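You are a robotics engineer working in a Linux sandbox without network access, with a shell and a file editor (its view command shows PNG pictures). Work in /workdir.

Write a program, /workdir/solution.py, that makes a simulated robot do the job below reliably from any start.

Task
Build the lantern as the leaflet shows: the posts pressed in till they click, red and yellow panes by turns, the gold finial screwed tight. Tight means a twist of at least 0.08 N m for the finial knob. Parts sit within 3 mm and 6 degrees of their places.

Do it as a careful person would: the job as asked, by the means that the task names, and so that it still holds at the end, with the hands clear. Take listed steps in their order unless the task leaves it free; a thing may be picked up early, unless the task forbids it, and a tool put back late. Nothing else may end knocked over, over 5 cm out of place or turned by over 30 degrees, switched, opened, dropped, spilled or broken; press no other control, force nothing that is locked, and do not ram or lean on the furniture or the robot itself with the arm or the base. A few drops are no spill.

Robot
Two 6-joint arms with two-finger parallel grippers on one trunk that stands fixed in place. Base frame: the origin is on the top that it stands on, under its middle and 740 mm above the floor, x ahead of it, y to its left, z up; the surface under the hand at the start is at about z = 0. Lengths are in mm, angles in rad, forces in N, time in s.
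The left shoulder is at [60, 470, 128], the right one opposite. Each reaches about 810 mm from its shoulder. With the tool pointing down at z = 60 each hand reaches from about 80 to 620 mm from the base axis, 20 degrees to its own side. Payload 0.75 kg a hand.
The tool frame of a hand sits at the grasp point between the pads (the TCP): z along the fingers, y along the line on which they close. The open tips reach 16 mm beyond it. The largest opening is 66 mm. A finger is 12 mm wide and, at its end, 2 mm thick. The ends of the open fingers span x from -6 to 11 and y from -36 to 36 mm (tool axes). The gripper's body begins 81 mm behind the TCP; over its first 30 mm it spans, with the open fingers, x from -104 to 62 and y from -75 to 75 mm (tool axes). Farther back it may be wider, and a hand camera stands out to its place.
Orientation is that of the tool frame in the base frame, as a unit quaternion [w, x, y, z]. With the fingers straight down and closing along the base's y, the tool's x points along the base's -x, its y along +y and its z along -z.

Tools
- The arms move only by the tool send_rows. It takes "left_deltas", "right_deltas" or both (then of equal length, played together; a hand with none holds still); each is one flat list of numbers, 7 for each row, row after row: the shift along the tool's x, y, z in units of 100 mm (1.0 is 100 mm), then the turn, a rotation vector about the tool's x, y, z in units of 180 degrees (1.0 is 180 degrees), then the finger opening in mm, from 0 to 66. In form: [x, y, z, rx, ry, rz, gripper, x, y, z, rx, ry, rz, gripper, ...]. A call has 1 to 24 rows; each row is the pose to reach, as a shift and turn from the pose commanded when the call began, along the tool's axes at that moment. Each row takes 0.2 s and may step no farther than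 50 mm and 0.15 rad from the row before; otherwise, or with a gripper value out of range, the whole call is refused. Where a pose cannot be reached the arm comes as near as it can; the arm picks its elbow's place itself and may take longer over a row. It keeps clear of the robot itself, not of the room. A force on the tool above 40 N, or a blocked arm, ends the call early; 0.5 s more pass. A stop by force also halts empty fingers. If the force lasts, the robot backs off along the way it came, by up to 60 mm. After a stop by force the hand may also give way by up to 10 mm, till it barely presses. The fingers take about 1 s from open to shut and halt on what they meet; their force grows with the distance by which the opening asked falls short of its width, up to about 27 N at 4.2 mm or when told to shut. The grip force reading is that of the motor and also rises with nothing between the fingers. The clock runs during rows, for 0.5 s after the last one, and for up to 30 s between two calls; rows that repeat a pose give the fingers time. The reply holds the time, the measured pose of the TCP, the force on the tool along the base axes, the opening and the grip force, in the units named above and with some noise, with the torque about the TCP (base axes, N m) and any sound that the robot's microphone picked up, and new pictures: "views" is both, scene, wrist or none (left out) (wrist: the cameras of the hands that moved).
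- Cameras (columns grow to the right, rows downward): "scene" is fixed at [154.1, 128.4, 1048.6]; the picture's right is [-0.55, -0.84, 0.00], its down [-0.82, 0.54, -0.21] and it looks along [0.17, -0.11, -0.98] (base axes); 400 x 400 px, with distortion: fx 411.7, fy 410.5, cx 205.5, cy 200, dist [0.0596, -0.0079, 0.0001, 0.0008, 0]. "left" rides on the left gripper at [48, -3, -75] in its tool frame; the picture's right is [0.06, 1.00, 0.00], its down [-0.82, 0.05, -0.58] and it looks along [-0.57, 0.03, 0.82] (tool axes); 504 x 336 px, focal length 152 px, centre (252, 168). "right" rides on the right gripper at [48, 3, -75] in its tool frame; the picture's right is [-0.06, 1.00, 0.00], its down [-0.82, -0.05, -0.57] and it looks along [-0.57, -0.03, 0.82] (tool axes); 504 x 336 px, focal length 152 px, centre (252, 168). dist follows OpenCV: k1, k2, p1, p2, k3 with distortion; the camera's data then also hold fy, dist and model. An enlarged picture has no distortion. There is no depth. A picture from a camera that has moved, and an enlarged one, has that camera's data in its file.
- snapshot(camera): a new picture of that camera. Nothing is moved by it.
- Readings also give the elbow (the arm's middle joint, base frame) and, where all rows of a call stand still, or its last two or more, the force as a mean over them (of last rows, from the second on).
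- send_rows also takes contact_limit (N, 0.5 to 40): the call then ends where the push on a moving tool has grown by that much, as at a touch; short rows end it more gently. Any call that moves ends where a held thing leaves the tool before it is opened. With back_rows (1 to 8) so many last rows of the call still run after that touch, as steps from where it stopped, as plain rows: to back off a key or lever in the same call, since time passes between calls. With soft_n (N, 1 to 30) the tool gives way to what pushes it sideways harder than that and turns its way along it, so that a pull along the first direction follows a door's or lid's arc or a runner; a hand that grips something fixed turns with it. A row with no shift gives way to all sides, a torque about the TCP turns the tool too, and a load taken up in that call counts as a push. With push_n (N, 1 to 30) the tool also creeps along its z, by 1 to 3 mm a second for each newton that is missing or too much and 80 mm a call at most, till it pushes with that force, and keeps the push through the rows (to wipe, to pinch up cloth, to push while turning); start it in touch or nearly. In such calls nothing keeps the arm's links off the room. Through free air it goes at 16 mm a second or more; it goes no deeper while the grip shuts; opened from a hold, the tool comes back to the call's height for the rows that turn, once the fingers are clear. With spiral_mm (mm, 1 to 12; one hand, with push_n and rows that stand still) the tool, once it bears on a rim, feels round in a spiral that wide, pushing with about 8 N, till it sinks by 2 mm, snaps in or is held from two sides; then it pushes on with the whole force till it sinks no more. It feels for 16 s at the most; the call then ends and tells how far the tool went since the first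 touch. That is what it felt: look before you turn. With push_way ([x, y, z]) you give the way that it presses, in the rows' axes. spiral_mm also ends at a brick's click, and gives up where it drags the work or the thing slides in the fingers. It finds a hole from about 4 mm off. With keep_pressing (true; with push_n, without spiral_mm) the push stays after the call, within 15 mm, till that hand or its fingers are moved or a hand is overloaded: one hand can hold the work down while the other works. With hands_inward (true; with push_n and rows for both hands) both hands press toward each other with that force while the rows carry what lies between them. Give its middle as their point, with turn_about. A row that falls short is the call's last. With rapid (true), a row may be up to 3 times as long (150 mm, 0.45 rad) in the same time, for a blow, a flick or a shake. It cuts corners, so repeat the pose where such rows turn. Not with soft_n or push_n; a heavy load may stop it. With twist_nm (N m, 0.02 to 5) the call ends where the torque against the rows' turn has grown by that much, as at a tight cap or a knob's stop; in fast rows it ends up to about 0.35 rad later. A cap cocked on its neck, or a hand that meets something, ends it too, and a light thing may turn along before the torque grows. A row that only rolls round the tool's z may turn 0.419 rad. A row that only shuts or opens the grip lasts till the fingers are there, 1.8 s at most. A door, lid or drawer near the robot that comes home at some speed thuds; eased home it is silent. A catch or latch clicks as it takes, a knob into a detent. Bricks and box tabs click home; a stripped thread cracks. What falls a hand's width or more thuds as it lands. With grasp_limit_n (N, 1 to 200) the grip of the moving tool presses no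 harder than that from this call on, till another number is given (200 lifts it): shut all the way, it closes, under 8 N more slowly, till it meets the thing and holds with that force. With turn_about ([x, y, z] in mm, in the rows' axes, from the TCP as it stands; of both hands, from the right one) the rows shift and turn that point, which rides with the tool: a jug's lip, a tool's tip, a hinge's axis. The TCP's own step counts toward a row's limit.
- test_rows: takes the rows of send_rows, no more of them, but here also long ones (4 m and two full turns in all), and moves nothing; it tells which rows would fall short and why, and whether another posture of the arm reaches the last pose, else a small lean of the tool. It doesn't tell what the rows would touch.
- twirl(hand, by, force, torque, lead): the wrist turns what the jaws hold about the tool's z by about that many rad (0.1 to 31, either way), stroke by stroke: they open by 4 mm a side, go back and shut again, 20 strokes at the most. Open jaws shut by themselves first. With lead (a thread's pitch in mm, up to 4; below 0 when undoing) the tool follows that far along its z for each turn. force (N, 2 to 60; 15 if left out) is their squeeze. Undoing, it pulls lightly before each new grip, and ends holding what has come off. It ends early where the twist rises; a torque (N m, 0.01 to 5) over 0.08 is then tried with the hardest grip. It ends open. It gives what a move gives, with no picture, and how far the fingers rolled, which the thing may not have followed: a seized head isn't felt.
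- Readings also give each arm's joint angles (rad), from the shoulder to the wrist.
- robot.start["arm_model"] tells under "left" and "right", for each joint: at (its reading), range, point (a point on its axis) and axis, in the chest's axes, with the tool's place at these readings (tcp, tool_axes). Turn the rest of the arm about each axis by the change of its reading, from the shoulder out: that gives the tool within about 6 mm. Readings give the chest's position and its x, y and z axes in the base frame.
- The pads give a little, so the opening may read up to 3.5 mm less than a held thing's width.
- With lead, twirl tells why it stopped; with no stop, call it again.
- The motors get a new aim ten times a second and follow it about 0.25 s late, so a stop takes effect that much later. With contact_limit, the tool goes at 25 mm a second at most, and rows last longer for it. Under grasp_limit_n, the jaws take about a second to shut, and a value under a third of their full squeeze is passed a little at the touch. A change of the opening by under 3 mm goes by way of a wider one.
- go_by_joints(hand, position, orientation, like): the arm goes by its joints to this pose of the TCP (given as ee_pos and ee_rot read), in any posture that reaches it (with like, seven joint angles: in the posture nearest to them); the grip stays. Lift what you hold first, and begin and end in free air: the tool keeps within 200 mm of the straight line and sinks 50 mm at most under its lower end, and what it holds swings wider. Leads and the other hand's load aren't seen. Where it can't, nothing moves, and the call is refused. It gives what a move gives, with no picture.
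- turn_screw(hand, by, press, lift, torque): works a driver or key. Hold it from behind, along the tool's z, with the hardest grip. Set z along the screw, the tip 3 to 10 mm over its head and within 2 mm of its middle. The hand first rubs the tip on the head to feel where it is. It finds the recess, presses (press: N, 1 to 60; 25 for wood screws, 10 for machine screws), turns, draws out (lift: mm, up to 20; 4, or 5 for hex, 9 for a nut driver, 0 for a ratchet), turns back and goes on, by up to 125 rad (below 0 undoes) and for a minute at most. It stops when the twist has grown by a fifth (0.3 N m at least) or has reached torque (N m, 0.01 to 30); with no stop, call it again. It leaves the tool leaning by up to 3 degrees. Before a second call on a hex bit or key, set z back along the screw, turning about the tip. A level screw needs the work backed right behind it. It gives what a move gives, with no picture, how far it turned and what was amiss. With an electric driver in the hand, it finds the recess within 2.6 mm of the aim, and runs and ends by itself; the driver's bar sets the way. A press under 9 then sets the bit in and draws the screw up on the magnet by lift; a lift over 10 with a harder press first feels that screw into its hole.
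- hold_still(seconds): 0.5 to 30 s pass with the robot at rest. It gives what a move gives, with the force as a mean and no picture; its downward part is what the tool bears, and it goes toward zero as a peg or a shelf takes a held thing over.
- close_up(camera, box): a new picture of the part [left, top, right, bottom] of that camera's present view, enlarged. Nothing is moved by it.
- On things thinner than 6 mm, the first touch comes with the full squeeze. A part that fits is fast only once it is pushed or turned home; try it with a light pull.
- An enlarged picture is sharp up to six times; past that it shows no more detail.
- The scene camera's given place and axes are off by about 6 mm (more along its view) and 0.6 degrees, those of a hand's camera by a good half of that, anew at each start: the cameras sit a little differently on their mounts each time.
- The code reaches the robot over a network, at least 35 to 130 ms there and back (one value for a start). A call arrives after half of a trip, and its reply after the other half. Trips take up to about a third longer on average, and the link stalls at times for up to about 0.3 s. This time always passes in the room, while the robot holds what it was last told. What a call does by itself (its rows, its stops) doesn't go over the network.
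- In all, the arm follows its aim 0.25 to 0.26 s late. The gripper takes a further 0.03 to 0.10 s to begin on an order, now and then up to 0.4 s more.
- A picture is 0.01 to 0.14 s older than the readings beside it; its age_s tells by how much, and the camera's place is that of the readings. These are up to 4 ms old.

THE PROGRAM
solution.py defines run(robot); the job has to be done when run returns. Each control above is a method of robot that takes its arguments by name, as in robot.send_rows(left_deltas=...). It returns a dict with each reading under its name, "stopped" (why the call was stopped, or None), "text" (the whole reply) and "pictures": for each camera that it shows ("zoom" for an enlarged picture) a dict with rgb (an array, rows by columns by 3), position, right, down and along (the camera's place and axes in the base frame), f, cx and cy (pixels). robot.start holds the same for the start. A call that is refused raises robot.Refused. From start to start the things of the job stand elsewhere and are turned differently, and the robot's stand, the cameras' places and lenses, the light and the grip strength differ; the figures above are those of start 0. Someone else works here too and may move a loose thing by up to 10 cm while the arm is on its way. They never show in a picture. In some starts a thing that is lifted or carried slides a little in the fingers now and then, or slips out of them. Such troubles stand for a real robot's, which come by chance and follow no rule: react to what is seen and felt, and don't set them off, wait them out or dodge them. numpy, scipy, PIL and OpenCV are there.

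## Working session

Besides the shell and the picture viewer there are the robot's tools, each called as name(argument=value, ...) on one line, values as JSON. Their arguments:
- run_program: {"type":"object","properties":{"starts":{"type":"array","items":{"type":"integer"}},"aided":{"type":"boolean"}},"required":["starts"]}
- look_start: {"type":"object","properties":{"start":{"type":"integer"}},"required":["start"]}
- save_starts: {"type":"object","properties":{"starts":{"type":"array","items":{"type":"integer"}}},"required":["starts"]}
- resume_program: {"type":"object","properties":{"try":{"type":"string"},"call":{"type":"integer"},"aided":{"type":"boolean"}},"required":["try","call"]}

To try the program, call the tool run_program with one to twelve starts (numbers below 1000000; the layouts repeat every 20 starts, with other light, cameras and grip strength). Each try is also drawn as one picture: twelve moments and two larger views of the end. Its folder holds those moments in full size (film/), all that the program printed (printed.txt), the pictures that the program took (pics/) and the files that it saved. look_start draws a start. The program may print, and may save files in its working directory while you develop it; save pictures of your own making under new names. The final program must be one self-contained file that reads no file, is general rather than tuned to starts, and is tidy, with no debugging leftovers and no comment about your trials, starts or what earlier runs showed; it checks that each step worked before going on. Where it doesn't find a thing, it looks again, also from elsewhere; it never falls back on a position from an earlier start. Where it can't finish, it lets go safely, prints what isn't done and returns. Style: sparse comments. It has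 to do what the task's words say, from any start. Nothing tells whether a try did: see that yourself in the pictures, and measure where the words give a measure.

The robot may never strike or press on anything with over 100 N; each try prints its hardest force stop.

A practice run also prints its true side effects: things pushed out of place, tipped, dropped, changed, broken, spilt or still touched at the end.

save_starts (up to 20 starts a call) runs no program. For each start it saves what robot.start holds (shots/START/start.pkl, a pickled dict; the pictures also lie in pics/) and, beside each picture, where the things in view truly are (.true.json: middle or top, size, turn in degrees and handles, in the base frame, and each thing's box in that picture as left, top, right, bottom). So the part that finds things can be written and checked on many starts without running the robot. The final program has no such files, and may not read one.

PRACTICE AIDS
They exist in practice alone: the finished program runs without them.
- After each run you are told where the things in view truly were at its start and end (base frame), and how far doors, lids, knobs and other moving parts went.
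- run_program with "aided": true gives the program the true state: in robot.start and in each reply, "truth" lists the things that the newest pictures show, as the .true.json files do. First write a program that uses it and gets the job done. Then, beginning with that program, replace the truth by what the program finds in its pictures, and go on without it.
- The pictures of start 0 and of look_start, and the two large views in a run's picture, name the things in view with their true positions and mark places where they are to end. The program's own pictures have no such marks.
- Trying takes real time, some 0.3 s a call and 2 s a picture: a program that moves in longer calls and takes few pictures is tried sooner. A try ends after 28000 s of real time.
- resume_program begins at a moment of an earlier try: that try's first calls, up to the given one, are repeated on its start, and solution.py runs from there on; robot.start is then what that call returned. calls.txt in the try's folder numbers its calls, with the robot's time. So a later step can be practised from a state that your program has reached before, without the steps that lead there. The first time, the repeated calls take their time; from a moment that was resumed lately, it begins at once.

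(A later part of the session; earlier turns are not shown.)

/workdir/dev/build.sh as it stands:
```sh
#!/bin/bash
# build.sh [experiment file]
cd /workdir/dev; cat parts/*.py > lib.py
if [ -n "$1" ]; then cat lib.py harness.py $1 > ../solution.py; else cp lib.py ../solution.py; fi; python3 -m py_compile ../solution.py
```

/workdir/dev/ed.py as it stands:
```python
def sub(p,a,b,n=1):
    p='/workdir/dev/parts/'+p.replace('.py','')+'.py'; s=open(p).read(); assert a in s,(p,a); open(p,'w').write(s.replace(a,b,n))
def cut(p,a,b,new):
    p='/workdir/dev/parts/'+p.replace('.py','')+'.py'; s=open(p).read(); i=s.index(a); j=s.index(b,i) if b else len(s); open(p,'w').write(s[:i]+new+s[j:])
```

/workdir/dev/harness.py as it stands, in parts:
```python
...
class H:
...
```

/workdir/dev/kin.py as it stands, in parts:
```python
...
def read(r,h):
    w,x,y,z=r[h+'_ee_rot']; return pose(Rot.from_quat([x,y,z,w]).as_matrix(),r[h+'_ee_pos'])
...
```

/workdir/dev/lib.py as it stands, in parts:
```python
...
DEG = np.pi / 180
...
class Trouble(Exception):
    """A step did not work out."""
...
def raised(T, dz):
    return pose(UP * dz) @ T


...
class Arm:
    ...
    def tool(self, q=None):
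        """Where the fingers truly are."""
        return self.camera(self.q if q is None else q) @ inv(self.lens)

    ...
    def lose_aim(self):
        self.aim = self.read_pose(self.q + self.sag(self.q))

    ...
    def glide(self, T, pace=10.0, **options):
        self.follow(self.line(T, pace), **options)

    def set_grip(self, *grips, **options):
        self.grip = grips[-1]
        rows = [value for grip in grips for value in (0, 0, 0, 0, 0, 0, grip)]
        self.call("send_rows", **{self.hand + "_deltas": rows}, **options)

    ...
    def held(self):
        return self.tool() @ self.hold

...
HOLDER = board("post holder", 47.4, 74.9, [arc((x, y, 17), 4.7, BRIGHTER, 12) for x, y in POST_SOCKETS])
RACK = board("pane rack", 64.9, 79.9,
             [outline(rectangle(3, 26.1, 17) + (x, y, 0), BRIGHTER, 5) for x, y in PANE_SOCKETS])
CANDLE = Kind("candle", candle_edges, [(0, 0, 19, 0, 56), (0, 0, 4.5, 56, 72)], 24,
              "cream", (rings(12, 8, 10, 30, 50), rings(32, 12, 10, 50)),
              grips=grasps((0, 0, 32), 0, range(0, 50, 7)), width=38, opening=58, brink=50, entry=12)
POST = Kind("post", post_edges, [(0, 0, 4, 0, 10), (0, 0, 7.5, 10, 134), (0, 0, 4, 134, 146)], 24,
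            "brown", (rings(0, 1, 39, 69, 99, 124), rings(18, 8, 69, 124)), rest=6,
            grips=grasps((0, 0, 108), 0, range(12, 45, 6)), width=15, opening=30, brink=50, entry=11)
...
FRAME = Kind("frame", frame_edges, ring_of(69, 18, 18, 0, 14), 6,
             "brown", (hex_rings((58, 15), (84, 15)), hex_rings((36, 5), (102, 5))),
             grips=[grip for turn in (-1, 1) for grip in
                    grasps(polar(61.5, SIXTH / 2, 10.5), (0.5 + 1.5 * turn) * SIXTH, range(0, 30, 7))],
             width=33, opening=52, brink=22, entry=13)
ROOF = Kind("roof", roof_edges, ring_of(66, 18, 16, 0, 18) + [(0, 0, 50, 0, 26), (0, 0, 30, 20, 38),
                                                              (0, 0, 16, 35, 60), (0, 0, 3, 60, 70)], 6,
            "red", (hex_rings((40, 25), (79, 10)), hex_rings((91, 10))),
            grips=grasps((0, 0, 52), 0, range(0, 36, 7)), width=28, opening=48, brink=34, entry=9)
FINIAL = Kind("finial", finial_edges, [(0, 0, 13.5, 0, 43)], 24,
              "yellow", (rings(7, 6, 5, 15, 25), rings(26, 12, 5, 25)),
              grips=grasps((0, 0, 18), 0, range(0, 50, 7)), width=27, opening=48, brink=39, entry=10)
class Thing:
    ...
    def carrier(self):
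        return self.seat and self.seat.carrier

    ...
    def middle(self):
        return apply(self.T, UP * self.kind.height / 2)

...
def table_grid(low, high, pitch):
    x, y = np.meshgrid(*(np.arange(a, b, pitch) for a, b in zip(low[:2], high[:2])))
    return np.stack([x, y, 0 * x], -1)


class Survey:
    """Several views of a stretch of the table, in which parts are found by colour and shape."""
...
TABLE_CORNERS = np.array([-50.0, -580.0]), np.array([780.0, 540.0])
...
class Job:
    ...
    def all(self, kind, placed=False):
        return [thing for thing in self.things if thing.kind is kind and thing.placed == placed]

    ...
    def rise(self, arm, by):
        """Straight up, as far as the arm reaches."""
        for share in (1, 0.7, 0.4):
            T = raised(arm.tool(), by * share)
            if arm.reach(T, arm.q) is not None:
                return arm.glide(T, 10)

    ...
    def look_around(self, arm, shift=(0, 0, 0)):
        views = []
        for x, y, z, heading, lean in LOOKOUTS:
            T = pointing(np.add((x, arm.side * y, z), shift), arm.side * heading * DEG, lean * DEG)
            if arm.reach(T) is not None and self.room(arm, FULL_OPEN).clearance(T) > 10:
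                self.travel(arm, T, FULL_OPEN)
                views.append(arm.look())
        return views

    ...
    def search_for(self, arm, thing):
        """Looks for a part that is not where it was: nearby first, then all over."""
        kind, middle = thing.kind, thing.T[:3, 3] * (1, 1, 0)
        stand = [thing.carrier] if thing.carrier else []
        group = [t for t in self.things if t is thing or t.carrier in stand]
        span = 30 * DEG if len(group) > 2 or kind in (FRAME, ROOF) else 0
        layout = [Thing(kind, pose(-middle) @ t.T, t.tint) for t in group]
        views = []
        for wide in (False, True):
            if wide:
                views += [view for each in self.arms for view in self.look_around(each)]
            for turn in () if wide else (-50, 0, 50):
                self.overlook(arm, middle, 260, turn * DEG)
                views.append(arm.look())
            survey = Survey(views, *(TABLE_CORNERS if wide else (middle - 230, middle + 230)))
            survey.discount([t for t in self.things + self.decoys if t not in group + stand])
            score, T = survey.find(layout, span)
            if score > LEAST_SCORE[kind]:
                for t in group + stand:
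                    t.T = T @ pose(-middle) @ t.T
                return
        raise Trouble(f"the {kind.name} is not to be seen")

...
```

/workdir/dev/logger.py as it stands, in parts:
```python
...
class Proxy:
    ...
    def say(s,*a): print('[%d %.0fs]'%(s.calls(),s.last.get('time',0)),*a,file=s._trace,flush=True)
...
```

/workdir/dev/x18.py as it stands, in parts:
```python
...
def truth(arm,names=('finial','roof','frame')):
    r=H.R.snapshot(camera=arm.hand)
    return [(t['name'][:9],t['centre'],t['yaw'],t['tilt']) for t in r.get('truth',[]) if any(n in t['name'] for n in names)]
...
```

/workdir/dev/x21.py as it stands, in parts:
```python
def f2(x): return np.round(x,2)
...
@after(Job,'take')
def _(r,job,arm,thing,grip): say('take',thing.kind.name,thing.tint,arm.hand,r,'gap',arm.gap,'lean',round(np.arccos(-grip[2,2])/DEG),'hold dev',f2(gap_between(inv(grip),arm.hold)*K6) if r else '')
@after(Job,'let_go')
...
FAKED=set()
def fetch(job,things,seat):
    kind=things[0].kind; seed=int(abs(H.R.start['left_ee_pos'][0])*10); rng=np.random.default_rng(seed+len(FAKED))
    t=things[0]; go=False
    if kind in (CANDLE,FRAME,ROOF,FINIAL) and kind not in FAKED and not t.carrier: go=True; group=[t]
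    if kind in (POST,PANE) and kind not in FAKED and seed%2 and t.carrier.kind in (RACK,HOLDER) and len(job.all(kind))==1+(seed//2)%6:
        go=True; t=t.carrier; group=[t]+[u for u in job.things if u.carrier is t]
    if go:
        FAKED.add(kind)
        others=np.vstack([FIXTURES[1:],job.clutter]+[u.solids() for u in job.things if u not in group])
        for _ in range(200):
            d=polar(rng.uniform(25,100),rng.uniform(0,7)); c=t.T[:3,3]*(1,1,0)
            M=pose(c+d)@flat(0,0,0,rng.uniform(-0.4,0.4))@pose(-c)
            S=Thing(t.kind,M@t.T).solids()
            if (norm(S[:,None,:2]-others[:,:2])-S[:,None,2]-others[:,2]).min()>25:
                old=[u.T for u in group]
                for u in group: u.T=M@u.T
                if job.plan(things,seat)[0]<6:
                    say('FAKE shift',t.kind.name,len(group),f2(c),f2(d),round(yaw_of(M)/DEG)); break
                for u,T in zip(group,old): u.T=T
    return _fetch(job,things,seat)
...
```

```bash
cd /workdir/dev; cat q1.py; for x in "025_start10 584 589" "030_start43 642 647" "043_start71 727 730"; do echo == $x; python3 q1.py $x 2>&1 | cut -c1-190; done
```

```text
from dbg import *
import sys
run=sys.argv[1]; a,b=int(sys.argv[2]),int(sys.argv[3])
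C=calls(run)
for i in range(a,b+1):
    n,k,r=C[i]
    if 'time' not in r: print(i,n); continue
    h='left' if ('left_deltas' in k or k.get('hand')=='left') else 'right'
    print(i,n[:9],h[0],len(k.get(h+'_deltas',[]))//7,r['time'],r[h+'_ee_pos'],'F',r[h+'_contact_force'],'T',r[h+'_torque'],'g',r[h+'_finger_gap'],r[h+'_grasp_force'],r.get('heard',''),r.get('stopped') or '')
== 025_start10 584 589
584 send_rows r 8 937.6 [88.8, -199.5, 60.0] F [0.2, 2.0, -2.7] T [-0.19, 0.0, 0.04] g 47.7 0.1  
585 send_rows r 1 938.8 [88.8, -199.4, 60.1] F [1.1, 0.8, 0.3] T [-0.15, 0.13, -0.04] g 27.1 32.6  
586 send_rows r 9 941.1 [88.1, -198.2, 89.6] F [0.2, 0.6, -0.1] T [-0.32, 0.0, 0.03] g 27.1 33.1  
587 close_up
588 send_rows r 24 943.9 [146.5, -193.3, 225.7] F [-0.5, 0.4, 3.3] T [-0.21, -0.01, 0.02] g 0.0 24.9  stopped in row 9 (right hand): the held thing left the tool; the commanded pose is now t
589 go_by_joi r 0 944.7 [146.6, -193.2, 225.3] F [0.4, -0.5, -1.7] T [0.14, 0.05, 0.03] g 0.0 24.0  
== 030_start43 642 647
642 send_rows r 8 969.1 [64.5, -226.5, 60.1] F [-0.8, 6.9, -1.3] T [-0.21, 0.05, -0.09] g 48.0 0.1  
643 send_rows r 1 970.2 [64.9, -226.3, 60.4] F [-1.3, 2.2, -0.8] T [0.26, -0.11, 0.08] g 27.2 28.8  
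644 send_rows r 9 972.6 [66.0, -227.6, 88.2] F [1.0, -3.7, -2.9] T [0.28, -0.01, 0.08] g 27.2 29.1  
645 close_up
646 send_rows r 24 975.6 [109.9, -184.3, 195.3] F [0.9, 8.8, 2.3] T [-0.14, 0.08, -0.01] g 0.0 22.5  stopped in row 8 (right hand): the held thing left the tool; the commanded pose is now th
647 go_by_joi r 0 976.4 [110.1, -184.7, 194.9] F [-0.2, 0.5, -1.6] T [-0.01, -0.04, 0.0] g 0.0 23.0  
== 043_start71 727 730
727 send_rows l 7 1118.2 [131.9, 191.8, 20.3] F [1.0, -2.5, -2.9] T [0.07, -0.05, -0.04] g 51.6 0.1  
728 send_rows l 1 1119.3 [131.9, 191.8, 20.4] F [0.9, -0.9, -0.6] T [0.02, -0.14, -0.02] g 32.1 32.9  
729 send_rows l 9 1122.1 [133.4, 190.9, 54.3] F [0.9, 1.3, -0.1] T [0.02, 0.05, 0.06] g 0.0 23.2  stopped in row 9 (left hand): the held thing left the tool; the commanded pose is now the me
730 go_by_joi l 0 1122.9 [133.5, 190.9, 54.3] F [0.5, 0.1, -1.3] T [0.06, -0.06, -0.04] g 0.0 23.1  
```

```bash
cd /workdir/dev; python3 - <<'E'
from ed import *
sub('60_job',"span = 30 * DEG if len(group) > 2 or kind in (FRAME, ROOF) else 0","span = 30 * DEG if len(group) > 1 or kind.folds < 12 else 0")
s=open('x21.py').read()
s=s.replace("if kind in (CANDLE,FRAME,ROOF,FINIAL) and kind not in FAKED and not t.carrier: go=True; group=[t]","pass")
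s=s.replace("kind not in FAKED and seed%2 and t.carrier.kind in (RACK,HOLDER) and len(job.all(kind))==1+(seed//2)%6","kind not in FAKED and t.carrier.kind in (RACK,HOLDER) and len(job.all(kind))==(2 if kind is POST else 1+seed%2)")
s+='''
_line_up=Job.line_up
DROPPED=set()
def line_up(job,arm,seat,again):
    t=arm.load; seed=int(abs(H.R.start['left_ee_pos'][0])*10); rng=np.random.default_rng(seed+len(DROPPED))
    if t.kind in (CANDLE,FRAME,ROOF,FINIAL) and t.kind not in DROPPED:
        DROPPED.add(t.kind); up=rng.uniform(0,25)
        arm.glide(raised(arm.tool(),up),10); say('FAKE drop',t.kind.name,f2(arm.held()[:3,3]))
        arm.set_grip(t.kind.width+3); arm.set_grip(0); job.rise(arm,60)
        r=H.R.snapshot(camera='scene')
        say('FAKE lands',[ (u.get('name'),u.get('middle')) for u in r.get('truth',[]) if t.kind.name in str(u.get('name'))],arm.heard[-40:])
        arm.lose_aim()
        raise Trouble('fake slip')
    return _line_up(job,arm,seat,again)
Job.line_up=line_up
'''
open('x24.py','w').write(s)
E
./build.sh x24.py; cat logger.py | head -40; cat ../shots/0/pics/*scene*.true.json 2>/dev/null | head -20 || ls ../shots | head -3
```

```text
import pickle, time, numpy as np, cv2, tools
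class Proxy:
    def __init__(s,robot):
        s._r=robot; s.start=robot.start; s.Refused=robot.Refused; s.t0=time.time(); s.offset=0; s.n=0; s.last=robot.start; s.truth=[]
        s._log=open('log.pkl','wb'); s._notes=open('notes.pkl','wb'); s._trace=open('trace.txt','w'); s._put('start',{},robot.start)
    def _put(s,n,k,r):
        pickle.dump((n,k,{a:b for a,b in r.items() if a!='pictures'}),s._log); s._log.flush()
    def __getattr__(s,n):
        f=getattr(s._r,n)
        def g(**k):
            s.n+=1
            r=f(**k); s._put(n,k,r)
            if 'time' in r: s.last=r
            if r.get('truth'): s.truth=r['truth'] if isinstance(r['truth'],list) else r['truth'].get('things',r['truth'])
            if r.get('heard') or r.get('stopped'): s.say('   <%s>'%n,r.get('heard') or '',(r.get('stopped') or '')[:150])
            return r
        return g
    def calls(s): return s.n+s.offset
    def say(s,*a): print('[%d %.0fs]'%(s.calls(),s.last.get('time',0)),*a,file=s._trace,flush=True)
    def note(s,*a): tools.dump((s.calls(),)+a,s._notes); s._notes.flush()
    def save(s): s.say('real time',round(time.time()-s.t0),'cpu',round(time.process_time()))
{"time_s": 0.0, "things": [{"name": "electric candle", "centre": [451.0, -21.0, 36.0], "size": [38.0, 38.0, 72.0], "yaw": -78.0, "tilt": 0, "foot_top_z": [0.0, 72.0], "box": [185, 142, 201, 163]}, {"name": "red pane", "centre": [397.0, -265.0, 71.0], "size": [50.0, 5.0, 132.0], "yaw": -86.0, "tilt": 1, "foot_top_z": [5.0, 137.0], "box": [275, 107, 290, 125]}, {"name": "red pane", "centre": [438.0, -262.0, 71.0], "size": [50.0, 5.0, 132.0], "yaw": -86.0, "tilt": 1, "foot_top_z": [5.0, 137.0], "box": [264, 89, 284, 116]}, {"name": "yellow pane", "centre": [443.0, -342.0, 71.0], "size": [50.0, 5.0, 132.0], "yaw": -86.0, "tilt":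 1, "foot_top_z": [5.0, 137.0], "box": [295, 65, 315, 83]}, {"name": "red pane", "centre": [483.0, -260.0, 71.0], "size": [50.0, 5.0, 132.0], "yaw": -86.0, "tilt": 1, "foot_top_z": [5.0, 137.0], "box": [254, 80, 271, 103]}, {"name": "yellow pane", "centre": [488.0, -339.0, 71.0], "size": [50.0, 5.0, 132.0], "yaw": -86.0, "tilt": 1, "foot_top_z": [5.0, 137.0], "box": [288, 50, 304, 75]}, {"name": "lantern frame", "centre": [191.0, 188.0, 7.0], "size": [180.0, 156.0, 14.0], "yaw": -35.0, "tilt": 0, "foot_top_z": [0.0, 14.0], "box": [146, 247, 211, 322]}, {"name": "lantern roof", "centre": [187.0, -296.0, 35.0], "size": [168.0, 146.0, 70.0], "yaw": 13.0, "tilt": 0, "foot_top_z": [0.0, 70.0], "box": [307, 150, 370, 212]}, {"name": "lantern post", "centre": [404.0, 239.0, 79.0], "size": [15.0, 15.0, 146.0], "yaw": 110.0, "tilt": 0, "foot_top_z": [6.0, 152.0], "box": [101, 212, 120, 226]}, {"name": "lantern post", "centre": [422.0, 190.0, 79.0], "size": [15.0, 15.0, 146.0], "yaw": 110.0, "tilt": 0, "foot_top_z": [6.0, 152.0], "box": [116, 193, 125, 201]}, {"name": "lantern post", "centre": [440.0, 142.0, 79.0], "size": [15.0, 15.0, 146.0], "yaw": 110.0, "tilt": 0, "foot_top_z": [6.0, 152.0], "box": [130, 175, 140, 187]}, {"name": "lantern post", "centre": [453.0, 257.0, 79.0], "size": [15.0, 15.0, 146.0], "yaw": 110.0, "tilt": 0, "foot_top_z": [6.0, 152.0], "box": [83, 198, 103, 214]}, {"name": "lantern post", "centre": [471.0, 208.0, 79.0], "size": [15.0, 15.0, 146.0], "yaw": 110.0, "tilt": 0, "foot_top_z": [6.0, 152.0], "box": [98, 180, 116, 198]}, {"name": "lantern post", "centre": [489.0, 160.0, 79.0], "size": [15.0, 15.0, 146.0], "yaw": 110.0, "tilt": 0, "foot_top_z": [6.0, 152.0], "box": [113, 162, 129, 182]}, {"name": "finial knob", "centre": [326.0, -220.0, 22.0], "size":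 [27.0, 27.0, 43.0], "yaw": 84.0, "tilt": 0, "foot_top_z": [0.0, 43.0], "box": [278, 149, 289, 159]}, {"name": "post holder", "centre": [447.0, 199.0, 9.0], "size": [150.0, 95.0, 17.0], "yaw": -70.0, "tilt": 0, "foot_top_z": [0.0, 17.0], "box": [88, 168, 141, 235]}]}
```

```bash
cd /workdir/dev; python3 - <<'E'
s=open('x24.py').read()
s=s.replace("r=H.R.snapshot(camera='scene')","r=H.R.snapshot(camera=arm.hand)")
s=s.replace("[ (u.get('name'),u.get('middle')) for u in r.get('truth',[]) if t.kind.name in str(u.get('name'))]","[(u['centre'],u['tilt']) for u in H.R.truth if t.kind.name in u['name']]")
open('x24.py','w').write(s)
E
./build.sh x24.py
```

```text
(no output)
```

run_program(starts=[1,3,5,7,9,12,15,17], aided=true)

```text
start 1: the program ran to its end; ended at 900 s after 559 calls; force stops 0; side effects: none; picture: runs/046_start1/film.png
truly, at the start (base frame, mm): electric candle middle [489.0, 118.0, 36.0], turned -14.0 degrees; red pane middle [376.0, -261.0, 71.0], turned -73.0 degrees; yellow pane middle [396.0, -339.0, 71.0], turned -73.0 degrees; red pane middle [416.0, -249.0, 71.0], turned -73.0 degrees; yellow pane middle [439.0, -325.0, 71.0], turned -73.0 degrees; red pane middle [459.0, -236.0, 71.0], turned -73.0 degrees; yellow pane middle [482.0, -312.0, 71.0], turned -73.0 degrees; lantern frame middle [157.0, 164.0, 7.0], turned 99.0 degrees; lantern roof middle [188.0, -290.0, 35.0], turned -18.0 degrees; lantern post middle [363.0, 243.0, 79.0], turned 96.0 degrees; lantern post middle [369.0, 192.0, 79.0], turned 96.0 degrees; lantern post middle [374.0, 140.0, 79.0], turned 96.0 degrees; lantern post middle [414.0, 249.0, 79.0], turned 96.0 degrees; lantern post middle [420.0, 197.0, 79.0], turned 96.0 degrees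; lantern post middle [426.0, 146.0, 79.0], turned 96.0 degrees; finial knob middle [288.0, 124.0, 22.0], turned -159.0 degrees
truly, at the end (base frame, mm): electric candle middle [285.0, -71.0, 54.0], turned -21.0 degrees; red pane middle [314.0, -21.0, 84.0], turned -30.0 degrees; yellow pane middle [256.0, -19.0, 84.0], turned -150.0 degrees; red pane middle [226.0, -70.0, 84.0], turned -90.0 degrees; yellow pane middle [257.0, -118.0, 84.0], turned -30.0 degrees; red pane middle [461.0, -235.0, 71.0], turned -73.0 degrees; yellow pane middle [313.0, -118.0, 84.0], turned -150.0 degrees; lantern frame middle [157.0, 164.0, 7.0], turned 99.0 degrees; lantern roof middle [188.0, -290.0, 35.0], turned -18.0 degrees; lantern post middle [285.0, -138.0, 92.0], turned 27.0 degrees; lantern post middle [344.0, -104.0, 92.0], turned 75.0 degrees; lantern post middle [226.0, -36.0, 92.0], turned 60.0 degrees; lantern post middle [226.0, -104.0, 92.0], turned 60.0 degrees; lantern post middle [344.0, -36.0, 92.0], turned 75.0 degrees; lantern post middle [285.0, -2.0, 92.0], turned 75.0 degrees; finial knob middle [288.0, 124.0, 22.0], turned -159.0 degrees
Trouble no arm can bring the pane to its place
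Trouble no arm can bring the pane to its place
time 900.0 placed 12

start 3: the program ran to its end; ended at 433 s after 262 calls; force stops 0; side effects: none; picture: runs/046_start3/film.png
truly, at the start (base frame, mm): electric candle middle [483.0, 278.0, 36.0], turned -163.0 degrees; red pane middle [322.0, -210.0, 71.0], turned -81.0 degrees; yellow pane middle [331.0, -289.0, 71.0], turned -81.0 degrees; red pane middle [363.0, -203.0, 71.0], turned -81.0 degrees; yellow pane middle [375.0, -282.0, 71.0], turned -81.0 degrees; red pane middle [407.0, -196.0, 71.0], turned -81.0 degrees; yellow pane middle [420.0, -275.0, 71.0], turned -81.0 degrees; lantern frame middle [207.0, 237.0, 7.0], turned -84.0 degrees; lantern roof middle [60.0, -227.0, 35.0], turned 1.0 degrees; lantern post middle [341.0, 268.0, 79.0], turned 101.0 degrees; lantern post middle [351.0, 217.0, 79.0], turned 101.0 degrees; lantern post middle [360.0, 166.0, 79.0], turned 101.0 degrees; lantern post middle [392.0, 278.0, 79.0], turned 101.0 degrees; lantern post middle [402.0, 227.0, 79.0], turned 101.0 degrees; lantern post middle [412.0, 176.0, 79.0], turned 101.0 degrees; finial knob middle [243.0, -182.0, 22.0], turned -169.0 degrees
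truly, at the end (base frame, mm): electric candle middle [442.0, 328.0, 19.0], turned -141.0 degrees; red pane middle [322.0, -210.0, 71.0], turned -81.0 degrees; yellow pane middle [331.0, -289.0, 71.0], turned -81.0 degrees; red pane middle [363.0, -203.0, 71.0], turned -81.0 degrees; yellow pane middle [375.0, -282.0, 71.0], turned -81.0 degrees; red pane middle [407.0, -196.0, 71.0], turned -81.0 degrees; yellow pane middle [420.0, -275.0, 71.0], turned -81.0 degrees; lantern frame middle [207.0, 237.0, 7.0], turned -84.0 degrees; lantern roof middle [60.0, -227.0, 35.0], turned 1.0 degrees; lantern post middle [341.0, 268.0, 79.0], turned 101.0 degrees; lantern post middle [351.0, 217.0, 79.0], turned 101.0 degrees; lantern post middle [360.0, 166.0, 79.0], turned 101.0 degrees; lantern post middle [392.0, 278.0, 79.0], turned 101.0 degrees; lantern post middle [402.0, 227.0, 79.0], turned 101.0 degrees; lantern post middle [412.0, 176.0, 79.0], turned 101.0 degrees; finial knob middle [243.0, -182.0, 22.0], turned -169.0 degrees
Trouble the candle is not to be seen
Trouble the candle is not to be seen
time 433.3 placed 0

start 5: the program ran to its end; ended at 513 s after 318 calls; force stops 0; side effects: none; picture: runs/046_start5/film.png
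truly, at the start (base frame, mm): electric candle middle [414.0, -71.0, 36.0], turned 130.0 degrees; red pane middle [371.0, -285.0, 71.0], turned -87.0 degrees; yellow pane middle [372.0, -365.0, 71.0], turned -87.0 degrees; red pane middle [412.0, -282.0, 71.0], turned -87.0 degrees; yellow pane middle [417.0, -362.0, 71.0], turned -87.0 degrees; red pane middle [457.0, -280.0, 71.0], turned -87.0 degrees; yellow pane middle [462.0, -360.0, 71.0], turned -87.0 degrees; lantern frame middle [183.0, 154.0, 7.0], turned -69.0 degrees; lantern roof middle [182.0, -282.0, 35.0], turned 82.0 degrees; lantern post middle [475.0, 181.0, 79.0], turned 87.0 degrees; lantern post middle [472.0, 129.0, 79.0], turned 87.0 degrees; lantern post middle [469.0, 78.0, 79.0], turned 87.0 degrees; lantern post middle [527.0, 178.0, 79.0], turned 87.0 degrees; lantern post middle [524.0, 126.0, 79.0], turned 87.0 degrees; lantern post middle [521.0, 74.0, 79.0], turned 87.0 degrees; finial knob middle [523.0, -292.0, 22.0], turned 38.0 degrees
truly, at the end (base frame, mm): electric candle middle [412.0, -108.0, 19.0], turned 175.0 degrees; red pane middle [371.0, -285.0, 71.0], turned -87.0 degrees; yellow pane middle [372.0, -365.0, 71.0], turned -87.0 degrees; red pane middle [412.0, -282.0, 71.0], turned -87.0 degrees; yellow pane middle [417.0, -362.0, 71.0], turned -87.0 degrees; red pane middle [457.0, -280.0, 71.0], turned -87.0 degrees; yellow pane middle [462.0, -360.0, 71.0], turned -87.0 degrees; lantern frame middle [183.0, 154.0, 7.0], turned -69.0 degrees; lantern roof middle [182.0, -282.0, 35.0], turned 82.0 degrees; lantern post middle [475.0, 181.0, 79.0], turned 87.0 degrees; lantern post middle [472.0, 129.0, 79.0], turned 87.0 degrees; lantern post middle [469.0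, 78.0, 79.0], turned 87.0 degrees; lantern post middle [527.0, 178.0, 79.0], turned 87.0 degrees; lantern post middle [524.0, 126.0, 79.0], turned 87.0 degrees; lantern post middle [521.0, 74.0, 79.0], turned 87.0 degrees; finial knob middle [523.0, -292.0, 22.0], turned 38.0 degrees
Trouble the candle is not to be seen
Trouble the candle is not to be seen
time 513.4 placed 0

start 7: the program ran to its end; ended at 439 s after 269 calls; force stops 0; side effects: none; picture: runs/046_start7/film.png
truly, at the start (base frame, mm): electric candle middle [521.0, -91.0, 36.0], turned -180.0 degrees; red pane middle [438.0, -228.0, 71.0], turned -102.0 degrees; yellow pane middle [418.0, -306.0, 71.0], turned -102.0 degrees; red pane middle [479.0, -237.0, 71.0], turned -102.0 degrees; yellow pane middle [462.0, -315.0, 71.0], turned -102.0 degrees; red pane middle [522.0, -246.0, 71.0], turned -102.0 degrees; yellow pane middle [506.0, -325.0, 71.0], turned -102.0 degrees; lantern frame middle [135.0, 219.0, 7.0], turned 2.0 degrees; lantern roof middle [102.0, -282.0, 35.0], turned 100.0 degrees; lantern post middle [394.0, 264.0, 79.0], turned 94.0 degrees; lantern post middle [398.0, 212.0, 79.0], turned 94.0 degrees; lantern post middle [401.0, 160.0, 79.0], turned 94.0 degrees; lantern post middle [446.0, 267.0, 79.0], turned 94.0 degrees; lantern post middle [450.0, 215.0, 79.0], turned 94.0 degrees; lantern post middle [453.0, 163.0, 79.0], turned 94.0 degrees; finial knob middle [546.0, 230.0, 22.0], turned -5.0 degrees
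truly, at the end (base frame, mm): electric candle middle [535.0, -126.0, 19.0], turned -164.0 degrees; red pane middle [438.0, -228.0, 71.0], turned -102.0 degrees; yellow pane middle [418.0, -306.0, 71.0], turned -102.0 degrees; red pane middle [479.0, -237.0, 71.0], turned -102.0 degrees; yellow pane middle [462.0, -315.0, 71.0], turned -102.0 degrees; red pane middle [522.0, -246.0, 71.0], turned -102.0 degrees; yellow pane middle [506.0, -325.0, 71.0], turned -102.0 degrees; lantern frame middle [135.0, 219.0, 7.0], turned 2.0 degrees; lantern roof middle [102.0, -282.0, 35.0], turned 100.0 degrees; lantern post middle [394.0, 264.0, 79.0], turned 94.0 degrees; lantern post middle [398.0, 212.0, 79.0], turned 94.0 degrees; lantern post middle [401.0, 160.0, 79.0], turned 94.0 degrees; lantern post middle [446.0, 267.0, 79.0], turned 94.0 degrees; lantern post middle [450.0, 215.0, 79.0], turned 94.0 degrees; lantern post middle [453.0, 163.0, 79.0], turned 94.0 degrees; finial knob middle [546.0, 230.0, 22.0], turned -5.0 degrees
Trouble the candle is not to be seen
Trouble the candle is not to be seen
time 439.1 placed 0

start 9: the program ran to its end; ended at 1705 s after 1027 calls; force stops 0; side effects: none; picture: runs/046_start9/film.png
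truly, at the start (base frame, mm): electric candle middle [430.0, -119.0, 36.0], turned 116.0 degrees; red pane middle [361.0, -295.0, 71.0], turned -117.0 degrees; yellow pane middle [322.0, -365.0, 71.0], turned -117.0 degrees; red pane middle [398.0, -314.0, 71.0], turned -117.0 degrees; yellow pane middle [362.0, -386.0, 71.0], turned -117.0 degrees; red pane middle [438.0, -334.0, 71.0], turned -117.0 degrees; yellow pane middle [402.0, -406.0, 71.0], turned -117.0 degrees; lantern frame middle [183.0, 207.0, 7.0], turned 66.0 degrees; lantern roof middle [156.0, -287.0, 35.0], turned -30.0 degrees; lantern post middle [377.0, 244.0, 79.0], turned 94.0 degrees; lantern post middle [380.0, 192.0, 79.0], turned 94.0 degrees; lantern post middle [383.0, 140.0, 79.0], turned 94.0 degrees; lantern post middle [429.0, 248.0, 79.0], turned 94.0 degrees; lantern post middle [432.0, 196.0, 79.0], turned 94.0 degrees; lantern post middle [435.0, 144.0, 79.0], turned 94.0 degrees; finial knob middle [631.0, -292.0, 22.0], turned -163.0 degrees
truly, at the end (base frame, mm): red pane middle [314.0, -20.0, 84.0], turned -30.0 degrees; yellow pane middle [255.0, -20.0, 84.0], turned -150.0 degrees; red pane middle [226.0, -71.0, 84.0], turned -90.0 degrees; red pane middle [315.0, -121.0, 84.0], turned -150.0 degrees; yellow pane middle [344.0, -70.0, 84.0], turned -90.0 degrees; lantern frame middle [285.0, -70.0, 159.0], turned 90.0 degrees; lantern roof middle [285.0, -70.0, 192.0], turned -29.0 degrees; lantern post middle [344.0, -104.0, 92.0], turned 76.0 degrees; lantern post middle [226.0, -105.0, 92.0], turned 60.0 degrees; lantern post middle [343.0, -36.0, 92.0], turned 61.0 degrees; lantern post middle [284.0, -3.0, 92.0], turned 75.0 degrees; finial knob middle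 [285.0, -70.0, 239.0], turned -117.0 degrees; front stop middle [264.0, 400.0, 30.0], turned -90.0 degrees; front stop middle [264.0, 468.0, 30.0], turned -90.0 degrees; small yellow cup middle [350.0, 372.0, 30.0], turned -65.0 degrees; small red cup middle [350.0, 460.0, 30.0], turned -90.0 degrees
done
time 1704.7 placed 16

start 12: the program ran to its end; ended at 1505 s after 879 calls; force stops 0; side effects: none; picture: runs/046_start12/film.png
truly, at the start (base frame, mm): electric candle middle [444.0, -2.0, 36.0], turned -156.0 degrees; red pane middle [381.0, -304.0, 71.0], turned -104.0 degrees; yellow pane middle [359.0, -381.0, 71.0], turned -104.0 degrees; red pane middle [421.0, -314.0, 71.0], turned -104.0 degrees; yellow pane middle [402.0, -392.0, 71.0], turned -104.0 degrees; red pane middle [465.0, -325.0, 71.0], turned -104.0 degrees; yellow pane middle [446.0, -402.0, 71.0], turned -104.0 degrees; lantern frame middle [233.0, 167.0, 7.0], turned -120.0 degrees; lantern roof middle [212.0, -316.0, 35.0], turned 117.0 degrees; lantern post middle [447.0, 182.0, 79.0], turned 92.0 degrees; lantern post middle [449.0, 130.0, 79.0], turned 92.0 degrees; lantern post middle [451.0, 78.0, 79.0], turned 92.0 degrees; lantern post middle [499.0, 184.0, 79.0], turned 92.0 degrees; lantern post middle [501.0, 132.0, 79.0], turned 92.0 degrees; lantern post middle [503.0, 80.0, 79.0], turned 92.0 degrees; finial knob middle [474.0, -196.0, 22.0], turned -140.0 degrees
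truly, at the end (base frame, mm): red pane middle [315.0, -19.0, 84.0], turned -30.0 degrees; red pane middle [315.0, -121.0, 84.0], turned -150.0 degrees; yellow pane middle [344.0, -69.0, 84.0], turned -90.0 degrees; lantern frame middle [286.0, -69.0, 159.0], turned -150.0 degrees; lantern roof middle [286.0, -69.0, 192.0], turned 91.0 degrees; lantern post middle [285.0, -138.0, 92.0], turned 60.0 degrees; lantern post middle [344.0, -104.0, 92.0], turned 74.0 degrees; lantern post middle [344.0, -36.0, 92.0], turned 61.0 degrees; lantern post middle [226.0, -36.0, 92.0], turned 60.0 degrees; finial knob middle [286.0, -69.0, 239.0], turned -106.0 degrees; front stop middle [264.0, 400.0, 30.0], turned -90.0 degrees; front stop middle [264.0, 468.0, 30.0], turned -90.0 degrees; small yellow cup middle [350.0, 372.0, 30.0], turned -65.0 degrees; small red cup middle [350.0, 460.0, 30.0], turned -90.0 degrees; yellow price ticket middle [216.0, 400.0, 23.0], turned -90.0 degrees; red price ticket middle [216.0, 468.0, 23.0], turned -90.0 degrees
done
time 1505.0 placed 16

start 15: the program ran to its end; ended at 447 s after 264 calls; force stops 0; side effects: none; picture: runs/046_start15/film.png
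truly, at the start (base frame, mm): electric candle middle [513.0, 9.0, 36.0], turned 156.0 degrees; red pane middle [397.0, -254.0, 71.0], turned -88.0 degrees; yellow pane middle [396.0, -334.0, 71.0], turned -88.0 degrees; red pane middle [438.0, -252.0, 71.0], turned -88.0 degrees; yellow pane middle [441.0, -332.0, 71.0], turned -88.0 degrees; red pane middle [483.0, -250.0, 71.0], turned -88.0 degrees; yellow pane middle [486.0, -330.0, 71.0], turned -88.0 degrees; lantern frame middle [182.0, 184.0, 7.0], turned 144.0 degrees; lantern roof middle [175.0, -304.0, 35.0], turned 28.0 degrees; lantern post middle [441.0, 219.0, 79.0], turned 77.0 degrees; lantern post middle [430.0, 169.0, 79.0], turned 77.0 degrees; lantern post middle [418.0, 118.0, 79.0], turned 77.0 degrees; lantern post middle [492.0, 207.0, 79.0], turned 77.0 degrees; lantern post middle [480.0, 157.0, 79.0], turned 77.0 degrees; lantern post middle [468.0, 106.0, 79.0], turned 77.0 degrees; finial knob middle [337.0, 128.0, 22.0], turned -66.0 degrees
truly, at the end (base frame, mm): electric candle middle [509.0, 83.0, 19.0], turned -32.0 degrees; red pane middle [397.0, -254.0, 71.0], turned -88.0 degrees; yellow pane middle [396.0, -334.0, 71.0], turned -88.0 degrees; red pane middle [438.0, -252.0, 71.0], turned -88.0 degrees; yellow pane middle [441.0, -332.0, 71.0], turned -88.0 degrees; red pane middle [483.0, -250.0, 71.0], turned -88.0 degrees; yellow pane middle [486.0, -330.0, 71.0], turned -88.0 degrees; lantern frame middle [182.0, 184.0, 7.0], turned 144.0 degrees; lantern roof middle [175.0, -304.0, 35.0], turned 28.0 degrees; lantern post middle [441.0, 219.0, 79.0], turned 77.0 degrees; lantern post middle [430.0, 169.0, 79.0], turned 77.0 degrees; lantern post middle [418.0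, 118.0, 79.0], turned 77.0 degrees; lantern post middle [492.0, 207.0, 79.0], turned 77.0 degrees; lantern post middle [480.0, 157.0, 79.0], turned 77.0 degrees; lantern post middle [468.0, 106.0, 79.0], turned 77.0 degrees; finial knob middle [337.0, 128.0, 22.0], turned -66.0 degrees
Trouble the candle is not to be seen
Trouble the candle is not to be seen
time 446.7 placed 0

start 17: the program ran to its end; ended at 685 s after 427 calls; force stops 0; side effects: none; picture: runs/046_start17/film.png
truly, at the start (base frame, mm): electric candle middle [430.0, -24.0, 36.0], turned -73.0 degrees; red pane middle [382.0, -265.0, 71.0], turned -90.0 degrees; yellow pane middle [378.0, -345.0, 71.0], turned -90.0 degrees; red pane middle [423.0, -265.0, 71.0], turned -90.0 degrees; yellow pane middle [423.0, -345.0, 71.0], turned -90.0 degrees; red pane middle [468.0, -265.0, 71.0], turned -90.0 degrees; yellow pane middle [468.0, -345.0, 71.0], turned -90.0 degrees; lantern frame middle [186.0, 171.0, 7.0], turned 140.0 degrees; lantern roof middle [158.0, -300.0, 35.0], turned -17.0 degrees; lantern post middle [427.0, 207.0, 79.0], turned 125.0 degrees; lantern post middle [457.0, 164.0, 79.0], turned 125.0 degrees; lantern post middle [486.0, 122.0, 79.0], turned 125.0 degrees; lantern post middle [470.0, 237.0, 79.0], turned 125.0 degrees; lantern post middle [499.0, 194.0, 79.0], turned 125.0 degrees; lantern post middle [529.0, 151.0, 79.0], turned 125.0 degrees; finial knob middle [426.0, -148.0, 22.0], turned -74.0 degrees
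truly, at the end (base frame, mm): electric candle middle [410.0, -50.0, 19.0], turned -41.0 degrees; red pane middle [382.0, -265.0, 71.0], turned -90.0 degrees; yellow pane middle [378.0, -345.0, 71.0], turned -90.0 degrees; red pane middle [423.0, -265.0, 71.0], turned -90.0 degrees; yellow pane middle [423.0, -345.0, 71.0], turned -90.0 degrees; red pane middle [468.0, -265.0, 71.0], turned -90.0 degrees; yellow pane middle [468.0, -345.0, 71.0], turned -90.0 degrees; lantern frame middle [186.0, 171.0, 7.0], turned 140.0 degrees; lantern roof middle [158.0, -300.0, 35.0], turned -17.0 degrees; lantern post middle [427.0, 207.0, 79.0], turned 125.0 degrees; lantern post middle [457.0, 164.0, 79.0], turned 125.0 degrees; lantern post middle [486.0, 122.0, 79.0], turned 125.0 degrees; lantern post middle [470.0, 237.0, 79.0], turned 125.0 degrees; lantern post middle [499.0, 194.0, 79.0], turned 125.0 degrees; lantern post middle [529.0, 151.0, 79.0], turned 125.0 degrees; finial knob middle [426.0, -148.0, 22.0], turned -74.0 degrees
Trouble cannot get hold of the candle
Trouble cannot get hold of the candle
time 685.3 placed 0
```

```bash
cd /workdir/runs; for s in 046_*; do echo "== $s"; grep -E "FAKE| find |TROUBLE|take.*False" $s/trace.txt | tail -n +7 | cut -c1-130 | sed -e 's/^\[[0-9]* \([0-9]*s\)\]/\1/' -e 's/hold dev//' -e 's/gap.*lean/l/' -e 's/TROUBLE fake slip.*//' | awk '{printf "%s | ", $0} END{print ""}' | cut -c1-1300; done
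```

```text
== 046_start1
189s FAKE drop candle [490.6  110.93  44.22] | 195s FAKE lands [([492.0, 117.0, 93.0], 0)]  | 195s  | 214s find candle 0.61 [490.61 113.04] 0 | 418s FAKE shift post holder 3 [393.23 189.3    0.  ] [ -3.97 -31.32   0.  ] -7 | 423s take post brown left False l 12   | 440s find post 0.61 [370.98 135.64] 6 | 764s FAKE shift pane rack 3 [ 420.94 -290.53    0.  ] [ 28.69 -62.54   0.  ] 4 | 814s take pane yellow right False l 7   | 831s find pane 0.06 [ 450.72 -242.92] -27 | 891s find pane 0.26 [217.5 399.5] -3 | 891s TROUBLE no arm can bring the pane to its place ['put_panes', 'install', 'install', 'fetch', 'fetch'] | 900s TROUBLE no arm can bring the pane to its place ['put_panes', 'install', 'install', 'fetch', 'fetch'] | 
== 046_start12
195s FAKE drop candle [445.     1.71  55.3 ] | 200s FAKE lands [([458.0, -22.0, 36.0], 0)]  | 200s  | 218s find candle 0.65 [453.41 -23.63] 0 | 227s take candle cream right False l 14   | 244s find candle 0.64 [486.41 -87.63] 0 | 433s FAKE shift post holder 3 [472.77 133.32   0.  ] [-13.97 -37.45   0.  ] -1 | 437s take post brown left False l 18   | 454s find post 0.6 [500.3  135.61] 0 | 797s FAKE shift pane rack 2 [ 413.82 -351.64    0.  ] [-28.05 -33.02   0.  ] 5 | 804s take pane yellow right False l 7   | 824s find pane 0.65 [ 446.03 -400.65] -3 | 936s FAKE drop frame [230.94 169.41  34.76] | 941s FAKE lands [([234.0, 169.0, 7.0], 0)]  | 941s  | 958s find frame 0.68 [232.68 170.78] 0 | 1024s FAKE drop roof [ 212.7  -315.47   43.79] | 1029s FAKE lands [([213.0, -317.0, 35.0], 0)]  | 1029s  | 1047s find roof 0.85 [ 215.07 -315.67] -6 | 1109s FAKE drop finial [ 474.73 -193.29   46.32] | 1115s FAKE lands [([475.0, -195.0, 22.0], 0)]  | 1115s  | 1133s find finial 0.87 [ 476.68 -192.99] 0 | 
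== 046_start15
190s FAKE drop candle [504.17  16.45  38.09] | 193s TROUBLE right arm stopped: stopped in row 5 (right hand): the held thing left the tool; the commanded pose is now the m | 213s find candle 0.51 [490.51  71.79] 0 | 222s take candle cream right False l 42   | 240s find candle 0.49 [491.51  69.29] 0 | 245s take candle cream right False l 42   | 263s find candle 0.51 [489.51  70.29] 0 | 267s take candle cream right False l 35   | 286s find candle 0.29 [517.51   5.79] 0 | 345s find candle 0.39 [ 382.5 -578. ] 0 | 345s TROUBLE the candle is not to be seen ['install', 'install', 'fetch', 'fetch', 'search_for'] | 360s take candle cream right False l 42   | 379s find candle 0.29 [524.01  -6.21] 0 | 438s find candle 0.39 [ 376. -578.] 0 | 438s TROUBLE the candle is not to be seen ['install', 'install', 'fetch', 'fetch', 'search_for'] | 
== 046_start17
193s FAKE drop candle [442.92 -29.63  44.54] | 198s FAKE lands [([410.0, -50.0, 19.0], 90)]  | 198s  | 217s find candle 0.55 [425.57 -54.42] 0 | 225s take candle cream right False l 7   | 242s find candle 0.54 [425.07 -54.92] 0 | 246s take candle cream right False l 7   | 263s find candle 0.54 [426.07 -53.92] 0 | 267s take candle cream right False l 14   | 284s find candle 0.29 [552.07  -5.92] 0 | 344s find candle 0.46 [ 666.  -592.5] 0 | 351s take candle cream right False l 21   | 367s find candle 0.47 [ 555.5 -841.5] 0 | 371s take candle cream right False l 28   | 389s find candle 0.35 [  335.5 -1095. ] 0 | 450s find candle 0.47 [ 398. -593.] 0 | 457s take candle cream right False l 0   | 473s find candle 0.43 [ 577.5 -602. ] 0 | 533s find candle 0.46 [ 138.  -597.5] 0 | 533s TROUBLE cannot get hold of the candle ['put_candle', 'install', 'install', 'fetch', 'fetch'] | 548s take candle cream right False l 35   | 570s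 find candle 0.49 [ 169.  -597.5] 0 | 581s take candle cream right False l 28   | 600s find candle 0.5 [ 138.5 -841.5] 0 | 604s take candle cream right False l 7   | 620s find candle 0.52 [ 135.  -920.5] 0 | 624s take candle cream right False l 0   | 639s find candle 0.53 [ 135. -911.] 0 | 643s take candle cream right False l 14   | 659s find candle 0.52 [ 136.5 -91
== 046_start3
188s FAKE drop candle [483.32 279.38  52.55] | 194s FAKE lands [([442.0, 328.0, 19.0], 90)]  | 194s  | 212s find candle 0.64 [442.06 328.71] 0 | 224s take candle cream left False l 0   | 241s find candle 0.66 [441.56 329.71] 0 | 245s take candle cream left False l 0   | 261s find candle 0.67 [442.56 327.71] 0 | 266s take candle cream left False l 7   | 286s find candle 0.31 [457.06 305.21] 0 | 339s find candle 0.41 [ 141.  -595.5] 0 | 339s TROUBLE the candle is not to be seen ['install', 'install', 'fetch', 'fetch', 'search_for'] | 354s take candle cream left False l 0   | 370s find candle 0.3 [457.06 306.71] 0 | 424s find candle 0.4 [ 144. -587.] 0 | 424s TROUBLE the candle is not to be seen ['install', 'install', 'fetch', 'fetch', 'search_for'] | 
== 046_start5
189s FAKE drop candle [424.63 -73.62  47.9 ] | 194s FAKE lands [([412.0, -108.0, 19.0], 90)]  | 194s  | 213s find candle 0.62 [ 422.59 -113.22] 0 | 221s take candle cream right False l 7   | 236s find candle 0.61 [ 420.09 -113.72] 0 | 241s take candle cream right False l 7   | 256s find candle 0.6 [ 421.09 -110.72] 0 | 261s take candle cream right False l 0   | 276s find candle 0.29 [ 372.59 -191.22] 0 | 335s find candle 0.45 [ 381.  -591.5] 0 | 335s TROUBLE the candle is not to be seen ['install', 'install', 'fetch', 'fetch', 'search_for'] | 348s take candle cream right False l 7   | 364s find candle 0.26 [432.09 -83.22] 0 | 422s find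 candle 0.45 [ 381.  -591.5] 0 | 430s take candle cream right False l 7   | 446s find candle 0.31 [ 153.5 -832. ] 0 | 505s find candle 0.44 [ 140. -599.] 0 | 505s TROUBLE the candle is not to be seen ['install', 'install', 'fetch', 'fetch', 'search_for'] | 
== 046_start7
191s FAKE drop candle [528.47 -95.35  51.48] | 196s FAKE lands [([535.0, -126.0, 19.0], 90)]  | 196s  | 214s find candle 0.53 [ 526.86 -124.02] 0 | 223s take candle cream right False l 14   | 239s find candle 0.53 [ 526.36 -128.02] 0 | 244s take candle cream right False l 14   | 260s find candle 0.53 [ 525.86 -130.02] 0 | 266s take candle cream right False l 21   | 281s find candle 0.29 [423.86 -96.02] 0 | 340s find candle 0.4 [ 142.5 -597. ] 0 | 340s TROUBLE the candle is not to be seen ['install', 'install', 'fetch', 'fetch', 'search_for'] | 355s take candle cream right False l 14   | 370s find candle 0.29 [ 426.86 -107.02] 0 | 430s find candle 0.4 [ 142.5 -597. ] 0 | 430s TROUBLE the candle is not to be seen ['install', 'install', 'fetch', 'fetch', 'search_for'] | 
== 046_start9
199s FAKE drop candle [ 431.38 -120.8    45.17] | 204s FAKE lands [([431.0, -118.0, 36.0], 0)]  | 204s  | 223s find candle 0.62 [ 427.22 -123.48] 0 | 431s FAKE shift post holder 3 [407.12 191.19   0.  ] [-49.43  38.8    0.  ] -7 | 436s take post brown left False l 12   | 453s find post 0.57 [433.12 195.23] 6 | 758s FAKE shift pane rack 3 [ 380.5  -352.55    0.  ] [ 8.05 97.9   0.  ] -4 | 763s take pane red right False l 7   | 781s find pane 0.65 [ 436.12 -338.01] 4 | 1126s FAKE drop frame [183.83 207.07  58.66] | 1132s FAKE lands [([182.0, 208.0, 7.0], 0)]  | 1132s  | 1150s find frame 0.73 [182.88 206.91] 2 | 1216s FAKE drop roof [ 152.72 -288.14   38.29] | 1222s FAKE lands [([154.0, -287.0, 35.0], 0)]  | 1222s  | 1239s find roof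 0.85 [ 153.4  -288.35] -5 | 1305s FAKE drop finial [ 629.27 -295.31   41.3 ] | 1310s FAKE lands [([630.0, -291.0, 22.0], 0)]  | 1310s  | 1330s find finial 0.85 [ 629.62 -295.07] 0 | 
```

```bash
cd /workdir/dev; python3 - <<'E'
from ed import *
sub('60_job',"""        views = []
        for wide in (False, True):""","""        views, nearby = [], np.clip(middle[:2] + [[-230], [230]], *TABLE_CORNERS)
        for wide in (False, True):""")
sub('60_job',"Survey(views, *(TABLE_CORNERS if wide else (middle - 230, middle + 230)))","Survey(views, *(TABLE_CORNERS if wide else nearby))")
E
./build.sh; sed -n '/def search_for/,/not to be seen/p' ../solution.py; python3 - <<'E'
import sys; sys.path.insert(0,'/workdir/dev')
from lib import *
for m in ((450.,-20,0),(620,-560,0),(800,-620,0)):
    n=np.clip(np.array(m)[:2]+[[-230],[230]],*TABLE_CORNERS); print(n.tolist(),table_grid(*n,5.0).shape)
E
diff final_044.py ../solution.py; cp ../solution.py final_047.py
```

```text
    def search_for(self, arm, thing):
        """Looks for a part that is not where it was: nearby first, then all over."""
        kind, middle = thing.kind, thing.T[:3, 3] * (1, 1, 0)
        stand = [thing.carrier] if thing.carrier else []
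        group = [t for t in self.things if t is thing or t.carrier in stand]
        span = 30 * DEG if len(group) > 1 or kind.folds < 12 else 0
        layout = [Thing(kind, pose(-middle) @ t.T, t.tint) for t in group]
        views, nearby = [], np.clip(middle[:2] + [[-230], [230]], *TABLE_CORNERS)
        for wide in (False, True):
            if wide:
                views += [view for each in self.arms for view in self.look_around(each)]
            for turn in () if wide else (-50, 0, 50):
                self.overlook(arm, middle, 260, turn * DEG)
                views.append(arm.look())
            survey = Survey(views, *(TABLE_CORNERS if wide else nearby))
            survey.discount([t for t in self.things + self.decoys if t not in group + stand])
            score, T = survey.find(layout, span)
            if score > LEAST_SCORE[kind]:
                for t in group + stand:
                    t.T = T @ pose(-middle) @ t.T
                return
        raise Trouble(f"the {kind.name} is not to be seen")
[[220.0, -250.0], [680.0, 210.0]] (92, 92, 3)
[[390.0, -580.0], [780.0, -330.0]] (50, 78, 3)
[[570.0, -580.0], [780.0, -390.0]] (38, 42, 3)
1287c1287
<         span = 30 * DEG if len(group) > 2 or kind in (FRAME, ROOF) else 0
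---
>         span = 30 * DEG if len(group) > 1 or kind.folds < 12 else 0
1289c1289
<         views = []
---
>         views, nearby = [], np.clip(middle[:2] + [[-230], [230]], *TABLE_CORNERS)
1296c1296
<             survey = Survey(views, *(TABLE_CORNERS if wide else (middle - 230, middle + 230)))
---
>             survey = Survey(views, *(TABLE_CORNERS if wide else nearby))
```

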